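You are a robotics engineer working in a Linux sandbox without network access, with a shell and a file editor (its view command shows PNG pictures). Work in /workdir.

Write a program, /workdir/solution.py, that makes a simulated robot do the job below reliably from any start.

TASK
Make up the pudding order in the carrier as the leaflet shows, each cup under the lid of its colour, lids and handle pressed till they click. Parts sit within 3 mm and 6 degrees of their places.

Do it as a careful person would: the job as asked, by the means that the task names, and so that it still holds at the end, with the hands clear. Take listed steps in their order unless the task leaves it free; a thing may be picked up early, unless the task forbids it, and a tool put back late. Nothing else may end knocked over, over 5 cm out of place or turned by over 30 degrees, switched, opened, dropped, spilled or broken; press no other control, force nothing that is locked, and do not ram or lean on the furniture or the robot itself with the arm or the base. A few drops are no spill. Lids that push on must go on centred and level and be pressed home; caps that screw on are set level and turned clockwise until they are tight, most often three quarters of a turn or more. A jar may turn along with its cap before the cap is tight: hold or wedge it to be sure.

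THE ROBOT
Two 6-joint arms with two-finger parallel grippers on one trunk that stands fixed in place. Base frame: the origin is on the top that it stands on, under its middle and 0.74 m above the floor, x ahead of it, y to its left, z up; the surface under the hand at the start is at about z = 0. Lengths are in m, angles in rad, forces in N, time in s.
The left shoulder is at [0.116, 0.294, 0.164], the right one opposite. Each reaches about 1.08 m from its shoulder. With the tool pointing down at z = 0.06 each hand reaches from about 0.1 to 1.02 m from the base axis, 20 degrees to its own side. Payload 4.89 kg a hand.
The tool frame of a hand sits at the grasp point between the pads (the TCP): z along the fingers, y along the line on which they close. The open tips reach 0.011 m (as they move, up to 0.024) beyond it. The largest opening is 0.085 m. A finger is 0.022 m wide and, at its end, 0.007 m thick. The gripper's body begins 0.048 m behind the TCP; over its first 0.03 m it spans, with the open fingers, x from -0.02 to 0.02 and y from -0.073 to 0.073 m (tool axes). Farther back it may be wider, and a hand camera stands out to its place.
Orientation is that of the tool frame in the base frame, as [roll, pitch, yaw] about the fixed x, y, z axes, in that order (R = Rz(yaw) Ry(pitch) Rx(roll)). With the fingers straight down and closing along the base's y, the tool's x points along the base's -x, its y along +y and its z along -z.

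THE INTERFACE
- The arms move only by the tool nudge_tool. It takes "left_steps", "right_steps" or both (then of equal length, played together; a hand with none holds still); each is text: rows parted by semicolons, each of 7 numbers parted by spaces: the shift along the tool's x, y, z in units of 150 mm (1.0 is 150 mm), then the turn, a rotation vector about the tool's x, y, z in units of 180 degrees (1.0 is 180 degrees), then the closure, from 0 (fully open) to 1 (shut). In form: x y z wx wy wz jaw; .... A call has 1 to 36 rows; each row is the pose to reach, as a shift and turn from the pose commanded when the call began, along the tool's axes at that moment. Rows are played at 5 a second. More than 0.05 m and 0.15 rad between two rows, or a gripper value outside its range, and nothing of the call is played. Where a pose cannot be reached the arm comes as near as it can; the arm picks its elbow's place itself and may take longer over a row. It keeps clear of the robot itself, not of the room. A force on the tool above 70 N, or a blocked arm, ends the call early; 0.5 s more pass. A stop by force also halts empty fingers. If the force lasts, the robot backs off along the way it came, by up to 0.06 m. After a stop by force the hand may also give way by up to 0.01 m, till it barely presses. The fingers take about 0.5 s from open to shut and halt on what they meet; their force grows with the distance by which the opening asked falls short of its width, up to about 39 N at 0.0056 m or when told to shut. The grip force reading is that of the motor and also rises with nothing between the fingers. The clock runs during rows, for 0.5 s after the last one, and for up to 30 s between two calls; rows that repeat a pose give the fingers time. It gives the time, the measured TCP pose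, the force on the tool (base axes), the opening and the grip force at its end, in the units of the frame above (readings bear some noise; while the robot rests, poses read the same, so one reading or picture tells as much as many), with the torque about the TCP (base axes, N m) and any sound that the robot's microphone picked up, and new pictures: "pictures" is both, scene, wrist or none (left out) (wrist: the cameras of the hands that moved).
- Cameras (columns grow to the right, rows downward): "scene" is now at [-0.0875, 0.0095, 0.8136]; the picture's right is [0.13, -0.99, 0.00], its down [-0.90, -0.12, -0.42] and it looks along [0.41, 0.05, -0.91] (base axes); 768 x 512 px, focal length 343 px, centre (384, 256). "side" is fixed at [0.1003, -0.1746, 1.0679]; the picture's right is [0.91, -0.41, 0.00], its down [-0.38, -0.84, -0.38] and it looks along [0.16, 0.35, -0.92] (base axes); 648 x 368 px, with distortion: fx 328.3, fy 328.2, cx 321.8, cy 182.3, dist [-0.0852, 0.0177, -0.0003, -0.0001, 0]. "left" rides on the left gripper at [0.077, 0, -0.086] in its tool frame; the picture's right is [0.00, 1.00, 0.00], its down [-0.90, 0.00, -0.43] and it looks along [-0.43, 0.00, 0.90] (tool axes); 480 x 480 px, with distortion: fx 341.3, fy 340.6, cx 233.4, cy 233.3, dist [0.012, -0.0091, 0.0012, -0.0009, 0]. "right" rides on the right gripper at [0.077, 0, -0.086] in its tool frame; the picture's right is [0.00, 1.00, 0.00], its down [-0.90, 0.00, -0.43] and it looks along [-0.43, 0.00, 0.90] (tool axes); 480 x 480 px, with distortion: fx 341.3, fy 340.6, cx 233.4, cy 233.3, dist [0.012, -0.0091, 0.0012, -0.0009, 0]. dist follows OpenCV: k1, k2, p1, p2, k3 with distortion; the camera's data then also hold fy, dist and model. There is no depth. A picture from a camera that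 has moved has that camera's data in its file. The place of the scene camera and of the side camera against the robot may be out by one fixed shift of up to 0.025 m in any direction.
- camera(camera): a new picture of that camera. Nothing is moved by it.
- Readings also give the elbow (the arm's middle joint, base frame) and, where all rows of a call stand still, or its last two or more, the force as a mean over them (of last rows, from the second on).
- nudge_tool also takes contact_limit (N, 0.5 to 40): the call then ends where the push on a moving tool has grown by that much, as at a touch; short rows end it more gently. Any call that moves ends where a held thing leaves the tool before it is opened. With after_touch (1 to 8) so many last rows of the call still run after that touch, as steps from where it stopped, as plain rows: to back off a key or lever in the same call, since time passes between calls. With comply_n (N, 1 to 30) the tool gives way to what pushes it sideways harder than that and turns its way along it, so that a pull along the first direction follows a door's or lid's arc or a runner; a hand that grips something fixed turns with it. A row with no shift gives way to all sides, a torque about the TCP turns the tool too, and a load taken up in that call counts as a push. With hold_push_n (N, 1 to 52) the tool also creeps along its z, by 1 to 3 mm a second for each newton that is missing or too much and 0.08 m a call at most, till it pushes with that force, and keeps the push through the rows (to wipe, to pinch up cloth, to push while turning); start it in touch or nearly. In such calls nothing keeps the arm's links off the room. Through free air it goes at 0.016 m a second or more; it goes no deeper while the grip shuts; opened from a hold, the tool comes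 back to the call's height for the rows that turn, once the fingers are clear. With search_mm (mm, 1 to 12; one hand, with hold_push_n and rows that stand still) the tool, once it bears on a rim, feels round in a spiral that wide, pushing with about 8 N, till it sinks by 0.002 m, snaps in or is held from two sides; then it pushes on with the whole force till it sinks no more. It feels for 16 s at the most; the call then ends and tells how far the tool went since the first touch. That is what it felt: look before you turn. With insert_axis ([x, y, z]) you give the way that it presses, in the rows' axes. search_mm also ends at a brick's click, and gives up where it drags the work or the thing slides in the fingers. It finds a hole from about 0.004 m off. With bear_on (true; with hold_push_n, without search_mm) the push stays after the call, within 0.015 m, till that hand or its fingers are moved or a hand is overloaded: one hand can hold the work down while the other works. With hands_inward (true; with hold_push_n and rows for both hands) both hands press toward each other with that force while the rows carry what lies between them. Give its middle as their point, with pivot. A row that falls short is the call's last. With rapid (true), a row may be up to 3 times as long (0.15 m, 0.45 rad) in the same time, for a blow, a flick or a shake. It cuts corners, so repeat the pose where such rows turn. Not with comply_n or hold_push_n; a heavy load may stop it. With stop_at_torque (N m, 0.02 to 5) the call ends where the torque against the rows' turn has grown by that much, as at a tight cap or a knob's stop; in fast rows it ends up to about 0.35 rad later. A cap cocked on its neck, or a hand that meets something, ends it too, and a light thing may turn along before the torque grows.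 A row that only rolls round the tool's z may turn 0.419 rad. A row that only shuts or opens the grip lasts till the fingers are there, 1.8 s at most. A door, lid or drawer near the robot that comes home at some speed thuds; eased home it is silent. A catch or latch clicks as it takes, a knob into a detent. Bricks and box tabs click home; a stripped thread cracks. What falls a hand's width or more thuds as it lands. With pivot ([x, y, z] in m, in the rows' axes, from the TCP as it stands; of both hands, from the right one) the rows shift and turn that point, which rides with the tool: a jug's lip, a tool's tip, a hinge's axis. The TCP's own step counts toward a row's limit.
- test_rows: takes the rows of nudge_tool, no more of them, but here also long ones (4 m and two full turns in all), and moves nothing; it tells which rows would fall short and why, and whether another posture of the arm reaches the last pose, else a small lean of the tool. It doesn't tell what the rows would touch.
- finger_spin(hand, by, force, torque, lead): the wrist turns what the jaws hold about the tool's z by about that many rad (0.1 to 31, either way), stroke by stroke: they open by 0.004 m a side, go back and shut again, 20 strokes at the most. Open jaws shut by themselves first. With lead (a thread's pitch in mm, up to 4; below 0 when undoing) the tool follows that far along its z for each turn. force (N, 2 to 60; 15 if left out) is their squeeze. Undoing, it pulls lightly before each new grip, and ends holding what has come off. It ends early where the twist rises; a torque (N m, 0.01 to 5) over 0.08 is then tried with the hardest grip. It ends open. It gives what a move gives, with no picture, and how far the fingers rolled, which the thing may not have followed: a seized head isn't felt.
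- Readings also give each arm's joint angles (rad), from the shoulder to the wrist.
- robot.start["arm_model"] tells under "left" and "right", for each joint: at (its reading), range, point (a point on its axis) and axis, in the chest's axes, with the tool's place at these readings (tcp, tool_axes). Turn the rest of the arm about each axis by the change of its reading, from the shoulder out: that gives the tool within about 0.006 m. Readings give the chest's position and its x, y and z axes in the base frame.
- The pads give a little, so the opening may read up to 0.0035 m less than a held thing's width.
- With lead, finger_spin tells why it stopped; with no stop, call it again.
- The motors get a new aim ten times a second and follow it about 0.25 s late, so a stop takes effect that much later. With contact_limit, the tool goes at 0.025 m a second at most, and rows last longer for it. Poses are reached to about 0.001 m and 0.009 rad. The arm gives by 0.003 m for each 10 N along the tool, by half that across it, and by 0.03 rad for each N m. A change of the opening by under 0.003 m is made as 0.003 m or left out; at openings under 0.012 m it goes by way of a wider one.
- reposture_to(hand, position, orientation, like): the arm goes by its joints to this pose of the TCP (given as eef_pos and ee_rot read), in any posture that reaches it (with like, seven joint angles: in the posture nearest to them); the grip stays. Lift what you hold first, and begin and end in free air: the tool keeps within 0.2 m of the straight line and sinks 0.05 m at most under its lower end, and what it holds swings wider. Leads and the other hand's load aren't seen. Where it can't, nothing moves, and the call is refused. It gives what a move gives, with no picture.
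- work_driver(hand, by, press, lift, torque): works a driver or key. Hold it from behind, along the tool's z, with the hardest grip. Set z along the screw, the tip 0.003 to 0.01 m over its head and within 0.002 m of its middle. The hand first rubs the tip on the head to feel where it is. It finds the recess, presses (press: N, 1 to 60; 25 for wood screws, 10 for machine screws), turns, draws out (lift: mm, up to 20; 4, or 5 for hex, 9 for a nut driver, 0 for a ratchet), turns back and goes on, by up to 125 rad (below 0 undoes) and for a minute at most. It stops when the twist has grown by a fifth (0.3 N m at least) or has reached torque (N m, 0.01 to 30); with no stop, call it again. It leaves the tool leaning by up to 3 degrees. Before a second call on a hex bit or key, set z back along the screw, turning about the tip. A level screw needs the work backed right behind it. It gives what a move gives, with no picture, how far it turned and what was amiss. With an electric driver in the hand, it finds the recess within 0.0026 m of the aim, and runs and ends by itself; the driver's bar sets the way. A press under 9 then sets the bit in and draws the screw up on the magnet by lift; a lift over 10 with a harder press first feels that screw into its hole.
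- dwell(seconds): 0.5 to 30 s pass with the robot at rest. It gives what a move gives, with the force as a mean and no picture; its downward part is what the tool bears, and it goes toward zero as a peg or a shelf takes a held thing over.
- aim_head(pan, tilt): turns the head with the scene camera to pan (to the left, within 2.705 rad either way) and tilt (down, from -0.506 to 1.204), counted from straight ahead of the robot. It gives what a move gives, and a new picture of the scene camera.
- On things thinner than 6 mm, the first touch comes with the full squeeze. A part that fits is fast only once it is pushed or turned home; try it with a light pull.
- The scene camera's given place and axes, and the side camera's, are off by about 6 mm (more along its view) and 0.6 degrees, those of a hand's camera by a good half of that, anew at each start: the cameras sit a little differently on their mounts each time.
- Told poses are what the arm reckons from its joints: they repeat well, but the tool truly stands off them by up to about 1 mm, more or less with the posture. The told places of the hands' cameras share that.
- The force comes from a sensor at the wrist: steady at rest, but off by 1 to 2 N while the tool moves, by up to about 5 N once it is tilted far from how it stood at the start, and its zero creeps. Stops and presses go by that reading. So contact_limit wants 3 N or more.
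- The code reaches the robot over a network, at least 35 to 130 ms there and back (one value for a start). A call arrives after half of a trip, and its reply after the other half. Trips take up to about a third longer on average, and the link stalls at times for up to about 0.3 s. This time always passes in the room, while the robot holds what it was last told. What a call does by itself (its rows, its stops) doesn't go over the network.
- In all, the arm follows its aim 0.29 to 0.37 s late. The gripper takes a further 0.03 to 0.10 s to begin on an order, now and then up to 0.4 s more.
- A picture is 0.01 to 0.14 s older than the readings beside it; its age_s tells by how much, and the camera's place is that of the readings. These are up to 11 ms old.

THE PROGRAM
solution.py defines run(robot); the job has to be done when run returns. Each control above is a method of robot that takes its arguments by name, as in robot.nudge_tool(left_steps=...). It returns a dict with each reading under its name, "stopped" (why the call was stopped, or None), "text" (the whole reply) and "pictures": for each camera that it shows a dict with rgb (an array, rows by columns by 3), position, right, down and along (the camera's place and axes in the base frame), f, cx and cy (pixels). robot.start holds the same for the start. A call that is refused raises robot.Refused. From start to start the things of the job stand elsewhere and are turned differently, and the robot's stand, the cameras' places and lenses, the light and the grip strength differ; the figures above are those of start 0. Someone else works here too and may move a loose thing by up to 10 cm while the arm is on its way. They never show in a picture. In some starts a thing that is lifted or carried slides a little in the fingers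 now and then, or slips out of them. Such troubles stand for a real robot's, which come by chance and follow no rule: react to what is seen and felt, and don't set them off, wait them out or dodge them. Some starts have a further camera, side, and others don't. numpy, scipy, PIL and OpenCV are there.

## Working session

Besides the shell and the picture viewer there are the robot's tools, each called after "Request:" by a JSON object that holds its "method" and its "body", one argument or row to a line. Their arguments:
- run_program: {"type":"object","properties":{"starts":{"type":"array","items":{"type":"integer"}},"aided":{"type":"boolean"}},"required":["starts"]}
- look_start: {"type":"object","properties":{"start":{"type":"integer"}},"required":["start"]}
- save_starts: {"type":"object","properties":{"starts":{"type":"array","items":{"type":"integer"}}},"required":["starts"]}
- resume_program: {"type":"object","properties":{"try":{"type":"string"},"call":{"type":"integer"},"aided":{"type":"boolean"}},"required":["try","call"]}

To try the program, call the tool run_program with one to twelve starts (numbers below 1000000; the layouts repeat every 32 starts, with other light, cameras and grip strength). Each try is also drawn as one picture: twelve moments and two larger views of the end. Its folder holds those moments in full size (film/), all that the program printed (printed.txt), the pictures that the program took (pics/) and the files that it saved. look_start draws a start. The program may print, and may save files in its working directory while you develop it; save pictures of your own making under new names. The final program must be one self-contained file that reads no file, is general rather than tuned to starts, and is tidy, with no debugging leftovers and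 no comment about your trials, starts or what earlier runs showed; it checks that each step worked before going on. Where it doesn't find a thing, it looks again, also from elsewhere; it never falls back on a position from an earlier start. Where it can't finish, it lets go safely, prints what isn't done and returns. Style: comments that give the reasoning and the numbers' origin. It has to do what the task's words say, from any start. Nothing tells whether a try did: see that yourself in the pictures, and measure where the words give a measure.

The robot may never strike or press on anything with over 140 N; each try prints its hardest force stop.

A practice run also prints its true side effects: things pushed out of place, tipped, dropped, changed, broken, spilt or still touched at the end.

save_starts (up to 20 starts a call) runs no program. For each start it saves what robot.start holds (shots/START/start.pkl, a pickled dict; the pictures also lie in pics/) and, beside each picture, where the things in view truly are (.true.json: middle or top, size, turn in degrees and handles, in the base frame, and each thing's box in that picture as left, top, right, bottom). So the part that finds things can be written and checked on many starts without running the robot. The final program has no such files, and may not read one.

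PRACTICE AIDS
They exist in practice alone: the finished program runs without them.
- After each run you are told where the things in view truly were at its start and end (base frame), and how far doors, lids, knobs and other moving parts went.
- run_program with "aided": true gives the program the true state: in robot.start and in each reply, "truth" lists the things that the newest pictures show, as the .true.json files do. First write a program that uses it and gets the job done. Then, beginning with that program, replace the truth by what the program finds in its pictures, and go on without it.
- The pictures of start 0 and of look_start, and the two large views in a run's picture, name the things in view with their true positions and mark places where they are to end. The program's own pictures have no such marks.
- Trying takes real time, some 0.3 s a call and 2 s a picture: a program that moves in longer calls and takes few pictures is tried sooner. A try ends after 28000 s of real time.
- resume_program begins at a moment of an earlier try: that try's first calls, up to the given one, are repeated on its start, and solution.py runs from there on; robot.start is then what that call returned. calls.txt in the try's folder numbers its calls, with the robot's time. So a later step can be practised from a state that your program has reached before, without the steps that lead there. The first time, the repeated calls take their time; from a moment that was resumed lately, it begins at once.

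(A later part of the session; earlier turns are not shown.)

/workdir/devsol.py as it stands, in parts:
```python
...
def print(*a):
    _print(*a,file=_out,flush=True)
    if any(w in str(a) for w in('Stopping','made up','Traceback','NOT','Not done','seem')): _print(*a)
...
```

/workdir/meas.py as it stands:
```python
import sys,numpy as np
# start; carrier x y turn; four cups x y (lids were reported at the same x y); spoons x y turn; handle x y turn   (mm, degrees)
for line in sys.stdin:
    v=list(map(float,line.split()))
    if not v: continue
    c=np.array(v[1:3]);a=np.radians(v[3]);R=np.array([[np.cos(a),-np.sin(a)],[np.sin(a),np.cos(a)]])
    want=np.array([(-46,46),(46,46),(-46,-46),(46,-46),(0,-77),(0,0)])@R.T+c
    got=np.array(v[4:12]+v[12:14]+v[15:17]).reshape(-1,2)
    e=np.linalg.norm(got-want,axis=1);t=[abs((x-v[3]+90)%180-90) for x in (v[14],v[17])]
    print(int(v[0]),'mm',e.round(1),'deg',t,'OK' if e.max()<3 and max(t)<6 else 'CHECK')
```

```bash
cd /workdir && sed -n 1470,1932p solution.py
```

```text
        stops = []
        for rest in rests if best else []:
            centred = shift(*-apply(rest, part.middle[None])[0, :2]) @ rest
            poses = shift(*places[best].T)[:, None] @ turn("z", np.arange(12) * PI / 6) @ centred @ choice.pose
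            poses = poses.reshape(-1, 4, 4)
            hovers = raised(poses, CARRY_HEIGHT)
            rating = self.rate(arm, part, poses, hovers, choice.width, choice.width + RELEASE)
            rating += np.repeat(liking[best], 12)
            stops += [(hovers[i], poses[i], (part.kind, inverse(choice.pose)))
                      for i in np.argsort(-rating)[:9:3] if rating[i] > -np.inf]
        return stops

    @staticmethod
    def taking_stop(part, choice):
        pose = part.pose @ choice.pose
        return backed(pose, carry_lift(part.pose)), pose, None

    def direct(self, part):
        """One arm takes the part and seats it. Clears the way and returns (arm, grasp), or None."""
        options = []
        for rating, arm, choice in self.takings(part, SEATING_GRASPS[part.kind])[:40]:
            seat_rating, _, stop = self.seating(arm, part, choice)
            if seat_rating > -np.inf:
                options.append((rating + seat_rating, arm, choice, stop))
        for _, arm, choice, stop in sorted(options, key=lambda option: -option[0]):
            if self.make_room(arm, [self.taking_stop(part, choice), stop], entry(choice.width), part):
                return arm, choice
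        return None

    def relay(self, part):
        """One arm only moves the part to a better spot. Clears the way and returns (arm, grasp), or None."""
        grasps = SEATING_GRASPS[part.kind] + TURNING_GRASPS[part.kind] + SHIFTING_GRASPS[part.kind]
        for _, arm, choice in self.takings(part, grasps)[:20]:
            for stop in self.parking(arm, part, choice)[:2]:
                if self.make_room(arm, [self.taking_stop(part, choice), stop], entry(choice.width), part):
                    return arm, choice
        return None

    def receiving(self, taker, part, pose, giving):
        """The taker's best grasp on a part that the giver holds at this pose, or None."""
        options = []
        for choice in SEATING_GRASPS[part.kind]:
            if choice.cost <= 0.5:
                held = part.spins @ choice.pose
                rating = self.rate(taker, part, pose @ held, pose @ held @ shift(0, 0, -0.07),
                                   choice.width, entry(choice.width), giving)
                withdrawn = (giving[0] @ WITHDRAW, giving[1])
                rating[taker.clearance(pose @ held, choice.width, CLOSE_GAP, withdrawn, part) < 0] = -np.inf
                rating += 3 * np.abs((pose @ held)[:, 2, 1]) - choice.cost       # in the air, any roll will do
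                options.append((rating.max(), choice._replace(pose=held[rating.argmax()])))
        rating, choice = max(options, key=lambda option: option[0])
        return choice if rating > -np.inf else None

    def hand_over(self, part):
        """One hand takes the part as it lies and turns it in the air, so that the other can take
        its top. Clears the way and returns (giver, grasp, giver's pose at the meeting), or None."""
        x, y, z, yaw = grid((0.2, 0.28, 0.36), np.arange(-0.25, 0.26, 0.1), (0.11, 0.16, 0.22),
                            np.arange(12) * PI / 6).T
        # Low down, over the bare table, a fall would do the least harm.
        below = np.stack([x, y, 0 * x], -1)
        bare = np.minimum.reduce([thing.distance(below) for thing in self.world.known() if thing is not part])
        liking = 6 * np.minimum(bare, 0.12) - 6 * z
        for _, giver, choice in self.takings(part, TURNING_GRASPS[part.kind])[:30]:
            taker = giver.other
            if self.seating(taker, part, SEATING_GRASPS[part.kind][0])[0] == -np.inf:
                continue
            # Gripped from below, it is passed between two level hands; from the side, upright.
            turned = downward(0, PI / 2) @ inverse(choice.pose) if choice.pose[2, 2] > 0.8 else np.eye(4)
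            meetings = shift(x, y, z) @ turn("z", yaw) @ turned
            givings = meetings @ choice.pose
            room = np.minimum(*(giver.clearance(poses, choice.width + RELEASE, TRAVEL_GAP, ignore=part)
                                for poses in (givings, givings @ WITHDRAW)))
            # The root of the taker's upper arm has to swing past the part.
            room = np.minimum(room, norm(below[:, :2] - taker.kinematics.shoulder[:2]) - 0.28)
            rating = np.where(room > 0, 40 * np.minimum(room, 0.02) + liking, -np.inf)
            for index in np.argsort(-rating)[:min(60, np.sum(room > 0))]:
                giving = givings[index]
                if self.receiving(taker, part, meetings[index], (giving, choice.width + RELEASE)) is None:
                    continue
                stops = [self.taking_stop(part, choice), (giving, giving, (part.kind, inverse(choice.pose)))]
                if self.make_room(giver, stops, entry(choice.width), part):
                    return giver, choice, giving
        return None


# ----------------------------------------------------------------------------
# The job
# ----------------------------------------------------------------------------

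class Job:
    def __init__(self, robot):
        self.world = World()
        self.rig = Rig(robot, self.world)
        self.eyes = Eyes(self.rig, self.world)
        self.plan = Planner(self.rig, self.world)
        self.faults = []         # what is amiss and cannot be put right

    # -- Looking --

    def survey(self, rounds):
        """Pictures of the whole table, from more and more sides while some thing has not been seen."""
        views, looks = [], ((0.36, 0.45, 0.5, 0.4), (0.36, 0.45, -0.5, 0.4), (0.38, 0.42, 0.0, 0.7))
        for done, swing in enumerate((0.3, 0.7, 1.0, -0.1, -0.7), 1):
            for arm in self.rig.arms:
                arm.opening = FULL_OPENING
                for out, height, sideways, lean in looks:
                    pose = arm.stance(swing, out, height) @ turn("x", sideways * arm.kinematics.side) @ turn("y", lean)
                    if self.plan.go(arm, pose):
                        views.append(self.eyes.snap(arm))
            self.eyes.search(views)
            unseen = {thing for thing in self.world.things if thing.pose is None and thing.last_place is None}
            if done >= rounds and (not unseen or done > 2 and unseen == {self.world.holder}):
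                break
        return views

    def look_round(self, point, count, arms):
        """Close pictures of a point, from sides that differ as much as the arms allow."""
        yaw, lean = grid(np.arange(12) * PI / 6, (0.15, 0.5, 0.8)).T
        poses = shift(*point) @ downward(yaw, lean) @ shift(*-(CAMERA_PLACE + 0.3 * CLEAR_SIGHT))
        sights = np.linspace(point, apply(poses, CAMERA_PLACE[None])[:, 0], 10)[1:-2]
        hidden = np.any([thing.distance(sights).min(0) < 0 for thing in self.world.known()
                         if thing.distance(point[None])[0] > 0], 0)
        options = []
        for arm in arms:
            arm.opening = FULL_OPENING
            joints, _ = arm.kinematics.solve(poses)
            in_the_way = arm.kinematics.links(joints)[:6] + arm.other.kinematics.links(arm.other.joints)[:2] + HEAD_POST
            free = np.minimum.reduce([segment_distance(sights, start, end).min(0) - radius
                                      for start, end, radius in in_the_way])
            usable = np.flatnonzero((arm.clearance(poses, FULL_OPENING, TRAVEL_GAP) > 0) & (free > 0))
            far = norm(point - arm.kinematics.shoulder)
            liking = 10 * np.minimum(free, 0.05) - 0.1 * np.abs(joints[:, 5]) - far - hidden
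            options += [(liking[index], arm, poses[index]) for index in usable]
        views, used = [], []
        while options and len(views) < count:
            unlike = [min([np.linalg.norm((pose - old)[:3, :3]) for old in used], default=0) for *_, pose in options]
            _, arm, pose = options.pop(np.argmax(np.add(unlike, [option[0] for option in options])))
            if self.plan.go(arm, pose):
                views.append(self.eyes.snap(arm))
                used.append(pose)
        return views

    def get_bearings(self):
        """Finds everything, and learns how the cameras sit by looking at the carrier from all round."""
        for rounds in (1, 2, 3):
            views = self.survey(rounds)
            if self.world.carrier.pose is not None:
                for arm in self.rig.arms:
                    views += self.look_round(self.world.carrier.place, 4, [arm])
                if self.eyes.calibrate(views):
                    self.take_stock(views)
                    return
            for thing in self.world.things:
                thing.pose = None
        raise Setback("the carrier was not found")

    def take_stock(self, views):
        """Checks every thing against these pictures, and goes looking for those that are lost:
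        wherever their colour shows, nearest to their last place first."""
        self.eyes.review(views)
        for thing in self.world.things:
            if thing.pose is None and not thing.seated:
                spots = list(self.eyes.seeds(thing, views))
                if thing.last_place is not None:
                    spots.sort(key=lambda spot: norm((spot - thing.last_place)[:2]))
                    spots.insert(1, np.append(thing.last_place[:2], 0.03))
                self.look_for(thing, spots)

    def look_for(self, thing, spots):
        """Looks closely at one spot after another, until a find leaves no doubt; else takes the best."""
        finds = [(0, None)]
        for spot in spots:
            finds.append(self.eyes.examine(thing, self.look_round(spot, 3, self.rig.arms), spot))
            if finds[-1][0] > CONVINCING:
                break
        thing.pose = max(finds, key=lambda find: find[0])[1]
        self.world.follow_carrier()

    # -- Taking and leaving --

    def take(self, arm, part, choice, away, other):
        """Grips a part, and returns the grasp as it has turned out. away(pose, distance) is the way
        back from the gripping pose; other is the other arm as an obstacle."""
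        arm.opening = entry(choice.width)
        planned, pose = part.place, part.pose @ choice.pose
        hover = away(pose, 0.07 if arm.other.load else carry_lift(part.pose))
        # The stack of spoons looks much the same from all sides; the jaws tell which they have met.
        by_heads = choice.width in (SPOON_FACES, SPOON_EDGES)
        arm.travel(hover)
        try:
            for _ in range(2):
                before = part.pose
                self.eyes.watch(arm, part)
                if part.pose is None or norm(part.place - planned) > 0.02:
                    raise Setback(f"the {part.name} is not where it was")
                spun = heading(inverse(before) @ part.pose)
                if by_heads and abs(spun) > PI / 4:
                    choice = next_side(choice, -np.sign(spun) * PI / 2)
                pose = part.pose @ choice.pose
                if arm.clearance(pose[None], arm.opening, CLOSE_GAP, other, part)[0] < -SLACK:
                    raise Setback(f"there is no room for the fingers at the {part.name}")
                arm.straight(away(pose, NEAR))
            if arm.feel_to(pose, 4):
                raise Setback(f"the fingers met something on the way to the {part.name}")
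            if by_heads:
                # Only a touch at first: squeezed as far as the faces need, the edges could crack.
                arm.jaws(SPOON_TOUCH)
                if arm.holding != (choice.width > SPOON_TOUCH):
                    choice = next_side(choice, PI / 2)
            arm.jaws(choice.width - SQUEEZE[part.kind])
            if "crack" in str(self.rig.reply.get("heard")):
                self.faults.append(f"the {part.name} has cracked")
            if not arm.holding or abs(arm.width - choice.width) > (0.0025 if by_heads else 0.004):
                arm.jaws(entry(max(arm.width, choice.width)))
                if part.grip is None:
                    part.lose()
                raise Setback(f"the {part.name} was not gripped properly")
        except Setback:
            self.plan.failures = np.append(self.plan.failures, [pose], 0)
            arm.straight(hover)
            raise
        return choice

    def lift(self, arm, part, choice):
        height = carry_lift(part.pose)
        choice = self.take(arm, part, choice, backed, arm.other.as_obstacle)
        arm.hold(part, inverse(choice.pose))
        arm.straight(backed(arm.aim, height))

    def let_go(self, arm):
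        width = arm.width
        arm.release()
        arm.jaws(width + RELEASE)

    def park(self, arm):
        """Puts what the hand holds down on a free spot of the table."""
        part = arm.load
        self.eyes.watch(arm)
        choice = Grasp(inverse(part.grip), arm.width, 0)
        for stop in self.plan.parking(arm, part, choice):
            if self.plan.make_room(arm, [stop], arm.width, part):
                hover, pose, _ = stop
                arm.travel(hover)
                try:
                    arm.feel_to(raised(pose, -0.003), 3)
                    self.let_go(arm)
                finally:
                    arm.straight(hover)
                part.lose()
                self.look_for(part, [part.last_place])
                return
        raise Setback(f"there is no spot to put the {part.name} down")

    def pass_across(self, giver, part, giving):
        """Hands a held part to the other hand."""
        taker = giver.other
        giver.travel(giving)
        other = (giver.pose, giver.width + RELEASE)
        choice = self.plan.receiving(taker, part, part.pose, other)
        if choice is None:
            raise Setback(f"the {part.name} cannot be handed over as it is held")
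        choice = self.take(taker, part, choice, lambda pose, distance: pose @ shift(0, 0, -distance), other)
        self.let_go(giver)
        taker.hold(part, inverse(choice.pose))
        giver.straight(giver.aim @ WITHDRAW)
        self.eyes.watch(giver, part)

    def pick(self, part):
        """Gets a part into a hand that can seat it, and returns that arm."""
        for _ in range(3):
            if plan := self.plan.direct(part):
                self.lift(plan[0], part, plan[1])
                return plan[0]
            if slant(part.pose) > 0.8 and (plan := self.plan.hand_over(part)):
                self.lift(plan[0], part, plan[1])
                self.pass_across(plan[0], part, plan[2])
                return plan[0].other
            if not (plan := self.plan.relay(part)):
                break
            self.lift(plan[0], part, plan[1])
            self.park(plan[0])
            if part.pose is None:
                break
        raise Setback(f"no way was found to take the {part.name} to its place")

    # -- Seating --

    def bring(self, arm, part):
        """Carries a held part to just over its seat; returns the tool poses for hovering and seated."""
        carrier = self.world.carrier
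        for _ in range(3):
            rating, spin, stop = self.plan.seating(arm, part, Grasp(inverse(part.grip), arm.width, 0))
            if rating == -np.inf or not self.plan.make_room(arm, [stop], arm.width, part):
                raise Setback(f"the {part.name} cannot be seated as it is held")
            hover, planned, _ = stop
            arm.travel(hover)
            for _ in range(2):
                self.eyes.watch(arm, carrier)
                if carrier.pose is None:
                    arm.straight(hover)
                    raise Setback("the carrier is not where it was")
                pose = self.world.seat_of(part) @ spin @ inverse(part.grip)
                change = to_vector(inverse(planned) @ pose)
                if norm(change[:3]) > 0.015 or norm(change[3:]) > 0.12:
                    arm.straight(hover)
                    break
                arm.straight(raised(pose, 0.014 if part.kind == "lid" else NEAR + ENTERED[part.kind]))
            else:
                return hover, pose
        raise Setback(f"the {part.name} could not be lined up with its place")

    def push(self, arm, part, home):
        """Lowers the tool by feel to the height home. Once the part has entered, it is pushed until
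        it clicks or, if it has no catch, just until it stands. Returns whether it has entered."""
        free, limit = arm.force[2], CLICK_FORCE if part.kind in CLICKING else 3
        self.rig.heard.clear()
        for _ in range(40):
            above, bearing = arm.pose[2, 3] - home, arm.force[2] - free
            entered = self.clicked() or above < ENTERED[part.kind]
            if self.clicked() or above < -0.008 or bearing > (limit if entered else GENTLE_FORCE):
                break
            if bearing < 2 and above > 0.005:
                arm.feel_to(raised(arm.aim, home + 0.001 - arm.aim[2, 3]), 4)
            # The arm gives 3 mm to 10 N, so each step adds 6 N at most.
            arm.play([raised(arm.aim, -0.002)] * 3, pressing=True)
        arm.play([raised(arm.aim, arm.pose[2, 3] - arm.aim[2, 3])] * 2)
        return entered

    def clicked(self):
        return any("snap" in sound or "click" in sound for sound in self.rig.heard)

    def press(self, arm, part):
        """Presses a part home with the shut fingertips, which cannot slide as a grip can."""
        hover, top = arm.aim, self.world.seat_of(part) @ shift(*2 * part.middle)
        home = shift(*top[:3, 3]) @ downward(tool_state(hover)[3]) @ shift(0, 0, -tip_reach(0))
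        try:
            arm.jaws(0)
            arm.straight(raised(home, 0.012))
            self.push(arm, part, home[2, 3])
        finally:
            arm.straight(hover)
            arm.jaws(FULL_OPENING)

    def seat(self, arm, part):
        hover, pose = self.bring(arm, part)
        probes = list(np.array(PROBES) @ turn("z", tool_state(pose)[3])[:2, :2].T)
        try:
            while not self.push(arm, part, pose[2, 3]):
                if not probes:
                    raise Setback(f"the {part.name} does not go in")
                arm.straight(raised(arm.aim, 0.005))
                arm.straight(shift(*probes.pop(0), arm.aim[2, 3] - pose[2, 3]) @ pose)
            self.let_go(arm)
            part.pose = self.world.seat_of(part)
        finally:
            arm.straight(raised(arm.aim, hover[2, 3] - arm.aim[2, 3]))
        clicks = part.kind in CLICKING
        if clicks and not self.clicked():
            self.press(arm, part)
        part.seated = True
        view = self.eyes.watch(arm, self.world.carrier)
        if clicks and self.clicked():
            return
        # One picture only shows gross faults; the last inspection is the exact one.
        error = None if clicks or part.pose is None else self.eyes.misfit(part, [view])
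        if error is None or norm(error[:3]) > 0.008 or norm(error[3:]) > 0.2:
            part.lose()
            raise Setback(f"the {part.name} does not sit in its place")
        if part.kind == "cup":
            # It has 1.5 mm of play in its well, and its lid has to meet it where it stands.
            for each in (part, self.world.lids[part.colour]):
                each.seat = each.seat @ shift(*np.clip(error[:2], -0.0015, 0.0015))

    # -- The whole order --

    def stand_clear(self):
        """Puts down what the hands hold and raises both arms to a rest."""
        for arm in self.rig.arms:
            if arm.load:
                self.park(arm)
        for arm in sorted(self.rig.arms, key=lambda arm: arm.aim[2, 3]):
            any(self.plan.go(arm, rest) for rest in self.plan.rests(arm))

    def persist(self, step, thing):
        """Does a step with a thing. After a setback the hands clear away, everything is looked
        at anew, and the step is tried again."""
        self.rig.leeway = 0.0
        for attempt in range(ATTEMPTS):
            try:
                if attempt:
                    self.stand_clear()
                    self.take_stock(self.survey((attempt + 1) // 2))
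                for needed in (self.world.carrier, thing):
                    if needed.pose is None:
                        raise Setback(f"the {needed.name} is lost from sight")
                return step(thing)
            except Setback as setback:
                print(f"Trying again: {setback}.")
                # The controller often allows more than the planner, and does no harm where it does not.
                if not isinstance(setback, Blocked):
                    self.rig.leeway = LEEWAY * min(attempt / 3, 1)
        raise Setback(f"no more tries are left for the {thing.name}")

    def place(self, part):
        # After a setback it may turn out to stand in its place after all.
        if part.kind not in CLICKING and self.is_home(self.world.offset(part)):
            part.seated = True
        else:
            self.seat(self.pick(part), part)

    @staticmethod
    def is_home(error):
        """The task's 3 mm and 6 degrees, and a third more for the error of measuring."""
        return error is not None and norm(error[:3]) < 0.004 and norm(error[3:]) < 0.14

    def inspect(self, carrier):
        """Looks at the order from three sides. Spoons that are out of their place count as lost.
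        What has clicked is fast, and pulling it off again would do more harm than good."""
        views = self.look_round(carrier.place + (0, 0, 0.04), 3, self.rig.arms)
        if len(views) < 2 or self.eyes.track(carrier, views) < TRACKED:
            raise Setback("the carrier could not be inspected")
        # The cups are hidden by now, but each lid is fast on its cup and shows where that stands.
        for part in self.world.parts[len(WELLS):]:
            if not self.is_home(self.eyes.misfit(part, views)):
                if part.kind in CLICKING:
                    self.faults.append(f"the {part.name} does not seem to sit right")
                else:
                    part.lose()

    def do(self):
        """The leaflet's steps in their order: the four cups, the lids, the spoons, the handle."""
        self.get_bearings()
        for _ in range(2):
            for part in self.world.parts:
                if not part.seated:
                    self.persist(self.place, part)
            self.persist(self.inspect, self.world.carrier)
            if all(part.seated for part in self.world.parts):
                break
        self.stand_clear()

    def give_up(self):
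        """Sets down whatever is still held, straight below if there is no better spot."""
        with contextlib.suppress(Setback):
            self.stand_clear()
        for arm in self.rig.arms:
            with contextlib.suppress(Setback):
                if arm.load:
                    above = arm.aim
                    arm.feel_to(raised(above, -above[2, 3]), 3)
                    self.let_go(arm)
                    arm.straight(above)


def run(robot):
    job = Job(robot)
    try:
        job.do()
    except Exception as trouble:     # whatever it is, the hands must not be left holding a part
        job.faults.append(str(trouble))
        job.give_up()
    faults = job.faults + [f"the {part.name} is not in its place" for part in job.world.parts if not part.seated]
    print(f"Not done: {'; '.join(faults)}." if faults else "The order is made up.")
```

```bash
cd /workdir && python3 - <<'E'
import ast,re,collections
s=open('solution.py').read()
t=ast.parse(s)
names=set()
for n in ast.walk(t):
    if isinstance(n,(ast.FunctionDef,ast.ClassDef)): names.add(n.name)
    if isinstance(n,ast.Name) and isinstance(n.ctx,ast.Store): names.add(n.id)
    if isinstance(n,ast.Attribute) and isinstance(n.ctx,ast.Store): names.add(n.attr)
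for n in sorted(names):
    if len(re.findall(r'\b'+re.escape(n)+r'\b',s))<2: print('once',n)
E
grep -n -i 'truth\|open(\|pickle\|start [0-9]\|debug' solution.py; cp solution.py old/solution_final_c8.py; rm -rf old/parts_c8; cp -r parts old/parts_c8; md5sum solution.py
```

```text
ad67cf357893d88c8727fdc2c653be9b  solution.py
```

Request:
{"method": "run_program", "body": {
  "starts": [272,273,274,275,276,277,278,279,280,281,282],
  "aided": false
}}

```text
start 272: the program ran to its end; ended at 621 s after 311 calls; force stops 0; side effects: none; picture: runs/032_start272/film.png
truly, at the start (base frame, m): cup carrier middle [0.347, 0.076, 0.015], turned -80.0 degrees; mango pudding cup middle [0.418, 0.255, 0.03], turned -128.0 degrees; matcha pudding cup middle [0.322, 0.56, 0.03], turned -46.0 degrees; berry pudding cup middle [0.208, 0.27, 0.03], turned -50.0 degrees; cocoa pudding cup middle [0.317, 0.362, 0.03], turned -7.0 degrees; spoon pack middle [0.31, 0.461, 0.044], turned -100.0 degrees; yellow pudding lid middle [0.358, -0.22, 0.008], turned 177.0 degrees; green pudding lid middle [0.156, 0.069, 0.008], turned -172.0 degrees; pink pudding lid middle [0.42, -0.363, 0.008], turned 142.0 degrees; brown pudding lid middle [0.255, -0.114, 0.008], turned -37.0 degrees; carrier handle middle [0.037, -0.136, 0.011], turned -83.0 degrees; order leaflet middle [0.637, 0.101, 0.133], turned -98.0 degrees; handle holder middle [0.31, -0.315, 0.01], turned 90.0 degrees
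truly, at the end (base frame, m): cup carrier middle [0.346, 0.075, 0.015], turned -80.0 degrees; mango pudding cup middle [0.383, 0.129, 0.034], turned -89.0 degrees; matcha pudding cup middle [0.399, 0.037, 0.034], turned -132.0 degrees; berry pudding cup middle [0.292, 0.113, 0.034], turned 18.0 degrees; cocoa pudding cup middle [0.309, 0.021, 0.034], turned -172.0 degrees; spoon pack middle [0.27, 0.061, 0.048], turned 100.0 degrees; yellow pudding lid middle [0.383, 0.129, 0.068], turned -142.0 degrees; green pudding lid middle [0.399, 0.037, 0.068], turned -158.0 degrees; pink pudding lid middle [0.292, 0.113, 0.068], turned -71.0 degrees; brown pudding lid middle [0.309, 0.021, 0.068], turned -90.0 degrees; carrier handle middle [0.346, 0.075, 0.064], turned 100.0 degrees
The order is made up.

start 273: the program ran to its end; ended at 636 s after 329 calls; force stops 0; side effects: none; picture: runs/032_start273/film.png
truly, at the start (base frame, m): cup carrier middle [0.396, -0.013, 0.015], turned 86.0 degrees; mango pudding cup middle [0.222, 0.185, 0.03], turned 59.0 degrees; matcha pudding cup middle [0.467, 0.275, 0.03], turned -106.0 degrees; berry pudding cup middle [0.325, 0.184, 0.03], turned 98.0 degrees; cocoa pudding cup middle [0.206, 0.36, 0.03], turned -66.0 degrees; spoon pack middle [0.178, 0.259, 0.044], turned -89.0 degrees; yellow pudding lid middle [0.441, -0.214, 0.008], turned -35.0 degrees; green pudding lid middle [0.167, -0.099, 0.008], turned 166.0 degrees; pink pudding lid middle [0.266, -0.213, 0.008], turned -160.0 degrees; brown pudding lid middle [0.187, 0.059, 0.008], turned -17.0 degrees; carrier handle middle [0.189, -0.253, 0.013], turned 115.0 degrees; order leaflet middle [0.633, 0.0, 0.133], turned -97.0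 degrees; handle holder middle [0.31, -0.365, 0.01], turned 90.0 degrees
truly, at the end (base frame, m): cup carrier middle [0.395, -0.012, 0.015], turned 86.0 degrees; mango pudding cup middle [0.346, -0.055, 0.034], turned -126.0 degrees; matcha pudding cup middle [0.351, 0.037, 0.034], turned 27.0 degrees; berry pudding cup middle [0.439, -0.062, 0.034], turned 64.0 degrees; cocoa pudding cup middle [0.443, 0.031, 0.034], turned -152.0 degrees; spoon pack middle [0.472, -0.017, 0.048], turned -94.0 degrees; yellow pudding lid middle [0.346, -0.055, 0.068], turned -164.0 degrees; green pudding lid middle [0.351, 0.037, 0.068], turned -115.0 degrees; pink pudding lid middle [0.439, -0.062, 0.068], turned 135.0 degrees; brown pudding lid middle [0.443, 0.031, 0.068], turned -36.0 degrees; carrier handle middle [0.395, -0.012, 0.064], turned 86.0 degrees
Trying again: the green cup is not where it was.
The order is made up.

start 274: the program ran to its end; ended at 743 s after 374 calls; force stops 0; side effects: none; picture: runs/032_start274/film.png
truly, at the start (base frame, m): cup carrier middle [0.297, 0.144, 0.015], turned 93.0 degrees; mango pudding cup middle [0.496, 0.445, 0.03], turned -131.0 degrees; matcha pudding cup middle [0.231, 0.301, 0.03], turned 62.0 degrees; berry pudding cup middle [0.341, 0.363, 0.03], turned -143.0 degrees; cocoa pudding cup middle [0.457, 0.312, 0.03], turned -180.0 degrees; spoon pack middle [0.395, 0.479, 0.044], turned -98.0 degrees; yellow pudding lid middle [0.456, -0.12, 0.008], turned 81.0 degrees; green pudding lid middle [0.356, -0.081, 0.008], turned 84.0 degrees; pink pudding lid middle [0.113, 0.031, 0.008], turned -61.0 degrees; brown pudding lid middle [0.196, -0.07, 0.008], turned 94.0 degrees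; carrier handle middle [0.305, -0.362, 0.011], turned 67.0 degrees; order leaflet middle [0.646, 0.024, 0.133], turned -85.0 degrees; handle holder middle [0.31, -0.265, 0.01], turned 90.0 degrees
truly, at the end (base frame, m): cup carrier middle [0.298, 0.144, 0.015], turned 93.0 degrees; mango pudding cup middle [0.255, 0.096, 0.034], turned 96.0 degrees; matcha pudding cup middle [0.249, 0.187, 0.034], turned 131.0 degrees; berry pudding cup middle [0.346, 0.101, 0.034], turned 126.0 degrees; cocoa pudding cup middle [0.341, 0.193, 0.034], turned -151.0 degrees; spoon pack middle [0.375, 0.149, 0.048], turned -86.0 degrees; yellow pudding lid middle [0.255, 0.096, 0.068], turned -80.0 degrees; green pudding lid middle [0.249, 0.187, 0.068], turned -164.0 degrees; pink pudding lid middle [0.346, 0.101, 0.068], turned -67.0 degrees; brown pudding lid middle [0.341, 0.193, 0.068], turned -171.0 degrees; carrier handle middle [0.298, 0.144, 0.064], turned -87.0 degrees
Trying again: the green cup slipped out of the right hand.
Trying again: the green lid slipped out of the right hand.
The order is made up.

start 275: the program ran to its end; ended at 675 s after 349 calls; force stops 0; side effects: none; picture: runs/032_start275/film.png
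truly, at the start (base frame, m): cup carrier middle [0.331, -0.002, 0.015], turned 9.0 degrees; mango pudding cup middle [0.121, 0.071, 0.03], turned 165.0 degrees; matcha pudding cup middle [0.224, 0.393, 0.03], turned 80.0 degrees; berry pudding cup middle [0.432, 0.198, 0.03], turned -18.0 degrees; cocoa pudding cup middle [0.267, 0.174, 0.03], turned -87.0 degrees; spoon pack middle [0.313, 0.305, 0.044], turned -109.0 degrees; yellow pudding lid middle [0.111, -0.298, 0.008], turned 20.0 degrees; green pudding lid middle [0.273, -0.186, 0.008], turned 85.0 degrees; pink pudding lid middle [0.095, -0.132, 0.008], turned -174.0 degrees; brown pudding lid middle [0.421, -0.253, 0.008], turned 28.0 degrees; carrier handle middle [0.474, -0.428, 0.011], turned 139.0 degrees; order leaflet middle [0.644, -0.052, 0.133], turned -96.0 degrees; handle holder middle [0.31, -0.365, 0.01], turned 90.0 degrees
truly, at the end (base frame, m): cup carrier middle [0.332, -0.002, 0.015], turned 9.0 degrees; mango pudding cup middle [0.279, 0.036, 0.034], turned -151.0 degrees; matcha pudding cup middle [0.37, 0.05, 0.034], turned 21.0 degrees; berry pudding cup middle [0.293, -0.055, 0.034], turned -131.0 degrees; cocoa pudding cup middle [0.384, -0.04, 0.034], turned -165.0 degrees; spoon pack middle [0.343, -0.078, 0.048], turned -171.0 degrees; yellow pudding lid middle [0.279, 0.036, 0.068], turned -83.0 degrees; green pudding lid middle [0.37, 0.05, 0.068], turned -166.0 degrees; pink pudding lid middle [0.293, -0.055, 0.068], turned 114.0 degrees; brown pudding lid middle [0.384, -0.04, 0.068], turned 1.0 degrees; carrier handle middle [0.332, -0.002, 0.064], turned 9.0 degrees
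Trying again: the green lid is not where it was.
The order is made up.

start 276: the program ran to its end; ended at 600 s after 308 calls; force stops 0; side effects: none; picture: runs/032_start276/film.png
truly, at the start (base frame, m): cup carrier middle [0.337, 0.042, 0.015], turned -88.0 degrees; mango pudding cup middle [0.13, 0.14, 0.03], turned -49.0 degrees; matcha pudding cup middle [0.248, 0.204, 0.03], turned -175.0 degrees; berry pudding cup middle [0.502, 0.357, 0.03], turned 38.0 degrees; cocoa pudding cup middle [0.138, 0.005, 0.03], turned -93.0 degrees; spoon pack middle [0.269, 0.405, 0.044], turned -104.0 degrees; yellow pudding lid middle [0.311, -0.262, 0.008], turned -87.0 degrees; green pudding lid middle [0.092, -0.132, 0.008], turned -135.0 degrees; brown pudding lid middle [0.267, -0.148, 0.008], turned -161.0 degrees; carrier handle middle [0.489, -0.324, 0.012], turned 78.0 degrees; order leaflet middle [0.595, 0.026, 0.133], turned -77.0 degrees; handle holder middle [0.422, -0.34, 0.01], turned 113.0 degrees
truly, at the end (base frame, m): cup carrier middle [0.338, 0.043, 0.015], turned -88.0 degrees; mango pudding cup middle [0.383, 0.091, 0.034], turned -67.0 degrees; matcha pudding cup middle [0.386, -0.002, 0.034], turned 97.0 degrees; berry pudding cup middle [0.29, 0.086, 0.034], turned 143.0 degrees; cocoa pudding cup middle [0.294, -0.005, 0.034], turned 175.0 degrees; spoon pack middle [0.26, 0.039, 0.048], turned -88.0 degrees; yellow pudding lid middle [0.383, 0.091, 0.068], turned -46.0 degrees; green pudding lid middle [0.386, -0.002, 0.068], turned -85.0 degrees; pink pudding lid middle [0.29, 0.086, 0.068], turned -69.0 degrees; brown pudding lid middle [0.294, -0.005, 0.068], turned 128.0 degrees; carrier handle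 middle [0.338, 0.043, 0.064], turned 92.0 degrees
The order is made up.

start 277: the program ran to its end; ended at 685 s after 351 calls; force stops 0; side effects: none; picture: runs/032_start277/film.png
truly, at the start (base frame, m): cup carrier middle [0.287, 0.163, 0.015], turned 5.0 degrees; mango pudding cup middle [0.342, 0.471, 0.03], turned 2.0 degrees; matcha pudding cup middle [0.32, 0.363, 0.03], turned 97.0 degrees; berry pudding cup middle [0.065, 0.124, 0.03], turned 38.0 degrees; cocoa pudding cup middle [0.423, 0.391, 0.03], turned -23.0 degrees; spoon pack middle [0.243, 0.372, 0.044], turned -60.0 degrees; yellow pudding lid middle [0.37, -0.199, 0.008], turned 41.0 degrees; green pudding lid middle [0.05, -0.107, 0.008], turned 8.0 degrees; pink pudding lid middle [0.217, -0.089, 0.008], turned -64.0 degrees; brown pudding lid middle [0.362, 0.006, 0.008], turned 163.0 degrees; carrier handle middle [0.225, -0.377, 0.011], turned 142.0 degrees; order leaflet middle [0.555, 0.042, 0.133], turned -94.0 degrees; handle holder middle [0.26, -0.265, 0.01], turned 90.0 degrees
truly, at the end (base frame, m): cup carrier middle [0.288, 0.164, 0.015], turned 5.0 degrees; mango pudding cup middle [0.238, 0.207, 0.034], turned 86.0 degrees; matcha pudding cup middle [0.33, 0.213, 0.034], turned 111.0 degrees; berry pudding cup middle [0.246, 0.114, 0.034], turned -19.0 degrees; cocoa pudding cup middle [0.337, 0.123, 0.034], turned -82.0 degrees; spoon pack middle [0.294, 0.087, 0.048], turned -175.0 degrees; yellow pudding lid middle [0.238, 0.207, 0.068], turned 147.0 degrees; green pudding lid middle [0.33, 0.213, 0.068], turned -3.0 degrees; pink pudding lid middle [0.246, 0.114, 0.068], turned -117.0 degrees; brown pudding lid middle [0.337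, 0.123, 0.068], turned 166.0 degrees; carrier handle middle [0.288, 0.164, 0.064], turned 5.0 degrees
The order is made up.

start 278: the program ran to its end; ended at 747 s after 361 calls; force stops 0; side effects: none; picture: runs/032_start278/film.png
truly, at the start (base frame, m): cup carrier middle [0.275, -0.059, 0.015], turned -169.0 degrees; mango pudding cup middle [0.346, 0.114, 0.03], turned 164.0 degrees; matcha pudding cup middle [0.317, 0.457, 0.03], turned -131.0 degrees; berry pudding cup middle [0.043, 0.227, 0.03], turned -67.0 degrees; cocoa pudding cup middle [0.401, 0.232, 0.03], turned -139.0 degrees; spoon pack middle [0.261, 0.328, 0.044], turned -73.0 degrees; yellow pudding lid middle [0.254, -0.269, 0.008], turned -90.0 degrees; green pudding lid middle [0.459, 0.076, 0.008], turned -86.0 degrees; pink pudding lid middle [0.443, -0.169, 0.008], turned 18.0 degrees; brown pudding lid middle [0.423, -0.319, 0.008], turned -48.0 degrees; carrier handle middle [0.233, -0.407, 0.011], turned 65.0 degrees; order leaflet middle [0.618, 0.022, 0.133], turned -88.0 degrees; handle holder middle [0.31, -0.365, 0.01], turned 90.0 degrees
truly, at the end (base frame, m): cup carrier middle [0.278, -0.061, 0.015], turned -168.0 degrees; mango pudding cup middle [0.332, -0.097, 0.034], turned 141.0 degrees; matcha pudding cup middle [0.241, -0.115, 0.034], turned 104.0 degrees; berry pudding cup middle [0.314, -0.007, 0.034], turned -92.0 degrees; cocoa pudding cup middle [0.223, -0.025, 0.034], turned 37.0 degrees; spoon pack middle [0.263, 0.014, 0.048], turned 12.0 degrees; yellow pudding lid middle [0.332, -0.097, 0.068], turned -61.0 degrees; green pudding lid middle [0.241, -0.115, 0.068], turned -179.0 degrees; pink pudding lid middle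 [0.314, -0.007, 0.068], turned 59.0 degrees; brown pudding lid middle [0.223, -0.025, 0.068], turned 84.0 degrees; carrier handle middle [0.278, -0.061, 0.064], turned 12.0 degrees
Trying again: the green lid slipped out of the left hand.
The order is made up.

start 279: the program ran to its end; ended at 785 s after 398 calls; force stops 0; side effects: none; picture: runs/032_start279/film.png
truly, at the start (base frame, m): cup carrier middle [0.293, 0.091, 0.015], turned -87.0 degrees; mango pudding cup middle [0.46, 0.222, 0.03], turned 91.0 degrees; matcha pudding cup middle [0.363, 0.308, 0.03], turned -17.0 degrees; berry pudding cup middle [0.426, 0.556, 0.03], turned -76.0 degrees; cocoa pudding cup middle [0.217, 0.39, 0.03], turned -82.0 degrees; spoon pack middle [0.288, 0.52, 0.044], turned -88.0 degrees; yellow pudding lid middle [0.507, -0.061, 0.008], turned 95.0 degrees; green pudding lid middle [0.329, -0.082, 0.008], turned 169.0 degrees; pink pudding lid middle [0.176, -0.124, 0.008], turned 149.0 degrees; brown pudding lid middle [0.115, -0.259, 0.008], turned 170.0 degrees; carrier handle middle [0.397, -0.252, 0.011], turned 36.0 degrees; red tape gun middle [0.264, 1.074, 0.029], turned 10.0 degrees; handle holder middle [0.31, -0.265, 0.01], turned 90.0 degrees; order label middle [0.495, 1.13, 0.075], turned -90.0 degrees; label feeder middle [0.521, 1.13, 0.038], turned -90.0 degrees
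truly, at the end (base frame, m): cup carrier middle [0.289, 0.085, 0.015], turned -88.0 degrees; mango pudding cup middle [0.334, 0.133, 0.034], turned 149.0 degrees; matcha pudding cup middle [0.337, 0.041, 0.034], turned -66.0 degrees; berry pudding cup middle [0.243, 0.13, 0.034], turned -2.0 degrees; cocoa pudding cup middle [0.246, 0.038, 0.034], turned 19.0 degrees; spoon pack middle [0.213, 0.083, 0.048], turned 92.0 degrees; yellow pudding lid middle [0.334, 0.133, 0.068], turned 113.0 degrees; green pudding lid middle [0.337, 0.041, 0.068], turned 167.0 degrees; pink pudding lid middle [0.243, 0.13, 0.068], turned -133.0 degrees; brown pudding lid middle [0.246, 0.038, 0.068], turned 112.0 degrees; carrier handle middle [0.289, 0.085, 0.064], turned 92.0 degrees
Trying again: the brown lid slipped out of the left hand.
The order is made up.

start 280: the program ran to its end; ended at 607 s after 307 calls; force stops 0; side effects: none; picture: runs/032_start280/film.png
truly, at the start (base frame, m): cup carrier middle [0.25, 0.08, 0.015], turned 1.0 degrees; mango pudding cup middle [0.122, -0.069, 0.03], turned 81.0 degrees; matcha pudding cup middle [0.044, 0.26, 0.03], turned -104.0 degrees; berry pudding cup middle [0.462, 0.335, 0.03], turned 163.0 degrees; cocoa pudding cup middle [0.23, 0.264, 0.03], turned 95.0 degrees; spoon pack middle [0.339, 0.304, 0.044], turned -89.0 degrees; yellow pudding lid middle [0.414, -0.01, 0.008], turned -72.0 degrees; green pudding lid middle [0.318, -0.2, 0.008], turned -89.0 degrees; pink pudding lid middle [0.019, -0.194, 0.008], turned 79.0 degrees; brown pudding lid middle [0.292, -0.099, 0.008], turned -87.0 degrees; carrier handle middle [0.358, -0.308, 0.011], turned -67.0 degrees; order leaflet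 middle [0.587, -0.022, 0.133], turned -95.0 degrees; handle holder middle [0.26, -0.315, 0.01], turned 90.0 degrees
truly, at the end (base frame, m): cup carrier middle [0.25, 0.081, 0.015], turned 1.0 degrees; mango pudding cup middle [0.203, 0.127, 0.034], turned 112.0 degrees; matcha pudding cup middle [0.296, 0.127, 0.034], turned -134.0 degrees; berry pudding cup middle [0.204, 0.034, 0.034], turned 29.0 degrees; cocoa pudding cup middle [0.296, 0.036, 0.034], turned -4.0 degrees; spoon pack middle [0.251, 0.004, 0.048], turned -179.0 degrees; yellow pudding lid middle [0.203, 0.127, 0.068], turned 15.0 degrees; green pudding lid middle [0.296, 0.127, 0.068], turned -55.0 degrees; pink pudding lid middle [0.204, 0.034, 0.068], turned 46.0 degrees; brown pudding lid middle [0.296, 0.036, 0.068], turned -86.0 degrees; carrier handle middle [0.25, 0.081, 0.064], turned -179.0 degrees
The order is made up.

start 281: the program ran to its end; ended at 605 s after 312 calls; force stops 0; side effects: none; picture: runs/032_start281/film.png
truly, at the start (base frame, m): cup carrier middle [0.249, 0.132, 0.015], turned 31.0 degrees; mango pudding cup middle [0.397, 0.481, 0.03], turned -30.0 degrees; matcha pudding cup middle [0.228, 0.45, 0.03], turned 33.0 degrees; berry pudding cup middle [0.372, 0.347, 0.03], turned 70.0 degrees; cocoa pudding cup middle [0.226, 0.334, 0.03], turned -19.0 degrees; spoon pack middle [0.304, 0.443, 0.044], turned -78.0 degrees; yellow pudding lid middle [0.092, -0.173, 0.008], turned -128.0 degrees; green pudding lid middle [0.25, -0.069, 0.008], turned 176.0 degrees; pink pudding lid middle [0.321, -0.369, 0.008], turned 168.0 degrees; brown pudding lid middle [0.393, -0.1, 0.008], turned 106.0 degrees; carrier handle middle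 [0.458, -0.202, 0.011], turned 93.0 degrees; red tape gun middle [0.264, 1.074, 0.029], turned 10.0 degrees; order label middle [0.495, 1.13, 0.075], turned -90.0 degrees; label feeder middle [0.521, 1.13, 0.038], turned -90.0 degrees; order leaflet middle [0.598, 0.148, 0.133], turned -104.0 degrees; handle holder middle [0.31, -0.265, 0.01], turned 90.0 degrees
truly, at the end (base frame, m): cup carrier middle [0.249, 0.132, 0.015], turned 31.0 degrees; mango pudding cup middle [0.185, 0.147, 0.034], turned 114.0 degrees; matcha pudding cup middle [0.265, 0.196, 0.034], turned -46.0 degrees; berry pudding cup middle [0.234, 0.069, 0.034], turned -34.0 degrees; cocoa pudding cup middle [0.312, 0.116, 0.034], turned -80.0 degrees; spoon pack middle [0.29, 0.067, 0.048], turned -149.0 degrees; yellow pudding lid middle [0.185, 0.147, 0.068], turned 127.0 degrees; green pudding lid middle [0.265, 0.196, 0.068], turned -171.0 degrees; pink pudding lid middle [0.234, 0.069, 0.068], turned 121.0 degrees; brown pudding lid middle [0.312, 0.116, 0.068], turned 116.0 degrees; carrier handle middle [0.249, 0.132, 0.064], turned 31.0 degrees
The order is made up.

start 282: the program ran to its end; ended at 556 s after 298 calls; force stops 0; side effects: none; picture: runs/032_start282/film.png
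truly, at the start (base frame, m): cup carrier middle [0.35, -0.123, 0.015], turned -90.0 degrees; mango pudding cup middle [0.128, 0.136, 0.03], turned 86.0 degrees; matcha pudding cup middle [0.33, 0.114, 0.03], turned 166.0 degrees; berry pudding cup middle [0.24, 0.088, 0.03], turned -98.0 degrees; cocoa pudding cup middle [0.258, 0.36, 0.03], turned -69.0 degrees; spoon pack middle [0.377, 0.197, 0.044], turned -120.0 degrees; yellow pudding lid middle [0.386, -0.369, 0.008], turned -72.0 degrees; green pudding lid middle [0.135, -0.139, 0.008], turned 173.0 degrees; pink pudding lid middle [0.275, -0.337, 0.008], turned 30.0 degrees; brown pudding lid middle [0.151, -0.031, 0.008], turned -142.0 degrees; carrier handle middle [0.344, -0.552, 0.011], turned 27.0 degrees; order leaflet middle [0.631, 0.002, 0.133], turned -93.0 degrees; handle holder middle [0.31, -0.465, 0.01], turned 90.0 degrees
truly, at the end (base frame, m): cup carrier middle [0.351, -0.122, 0.015], turned -90.0 degrees; mango pudding cup middle [0.397, -0.076, 0.034], turned 47.0 degrees; matcha pudding cup middle [0.397, -0.169, 0.034], turned 89.0 degrees; berry pudding cup middle [0.304, -0.077, 0.034], turned -27.0 degrees; cocoa pudding cup middle [0.305, -0.169, 0.034], turned 87.0 degrees; spoon pack middle [0.273, -0.123, 0.048], turned 90.0 degrees; yellow pudding lid middle [0.397, -0.076, 0.068], turned -22.0 degrees; green pudding lid middle [0.397, -0.169, 0.068], turned -158.0 degrees; pink pudding lid middle [0.304, -0.077, 0.068], turned -118.0 degrees; brown pudding lid middle [0.305, -0.169, 0.068], turned 155.0 degrees; carrier handle middle [0.351, -0.122, 0.064], turned 90.0 degrees
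The order is made up.
```

```bash
cd /workdir && python3 meas.py <<'E'
272 346 75 -80 383 129 399 37 292 113 309 21 270 61 100 346 75 100
273 395 -12 86 346 -55 351 37 439 -62 443 31 472 -17 -94 395 -12 86
274 298 144 93 255 96 249 187 346 101 341 193 375 149 -86 298 144 -87
275 332 -2 9 279 36 370 50 293 -55 384 -40 343 -78 -171 332 -2 9
276 338 43 -88 383 91 386 -2 290 86 294 -5 260 39 -88 338 43 92
277 288 164 5 238 207 330 213 246 114 337 123 294 87 -175 288 164 5
278 278 -61 -168 332 -97 241 -115 314 -7 223 -25 263 14 12 278 -61 12
279 289 85 -88 334 133 337 41 243 130 246 38 213 83 92 289 85 92
280 250 81 1 203 127 296 127 204 34 296 36 251 4 -179 250 81 -179
281 249 132 31 185 147 265 196 234 69 312 116 290 67 -149 249 132 31
282 351 -122 -90 397 -76 397 -169 304 -77 305 -169 273 -123 90 351 -122 90
E
```

```text
272 mm [0.8 0.7 1.  0.8 0.7 0. ] deg [0.0, 0.0] OK
273 mm [0.3 1.3 1.6 1.1 0.4 0. ] deg [0.0, 0.0] OK
274 mm [0.6 0.8 0.6 0.8 1.  0. ] deg [1.0, 0.0] OK
275 mm [0.4 0.7 0.8 0.7 1.  0. ] deg [0.0, 0.0] OK
276 mm [0.8 0.8 1.4 0.6 1.7 0. ] deg [0.0, 0.0] OK
277 mm [1.2 0.9 0.2 1.2 0.8 0. ] deg [0.0, 0.0] OK
278 mm [0.8 1.7 0.8 0.7 1.1 0. ] deg [0.0, 0.0] OK
279 mm [0.8 0.6 1.7 1.5 1.2 0. ] deg [0.0, 0.0] OK
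280 mm [0.8 1.1 0.8 0.8 0.3 0. ] deg [0.0, 0.0] OK
281 mm [1.1 0.9 0.7 0.3 1.7 0. ] deg [0.0, 0.0] OK
282 mm [0.  1.  1.4 1.  1.4 0. ] deg [0.0, 0.0] OK
```

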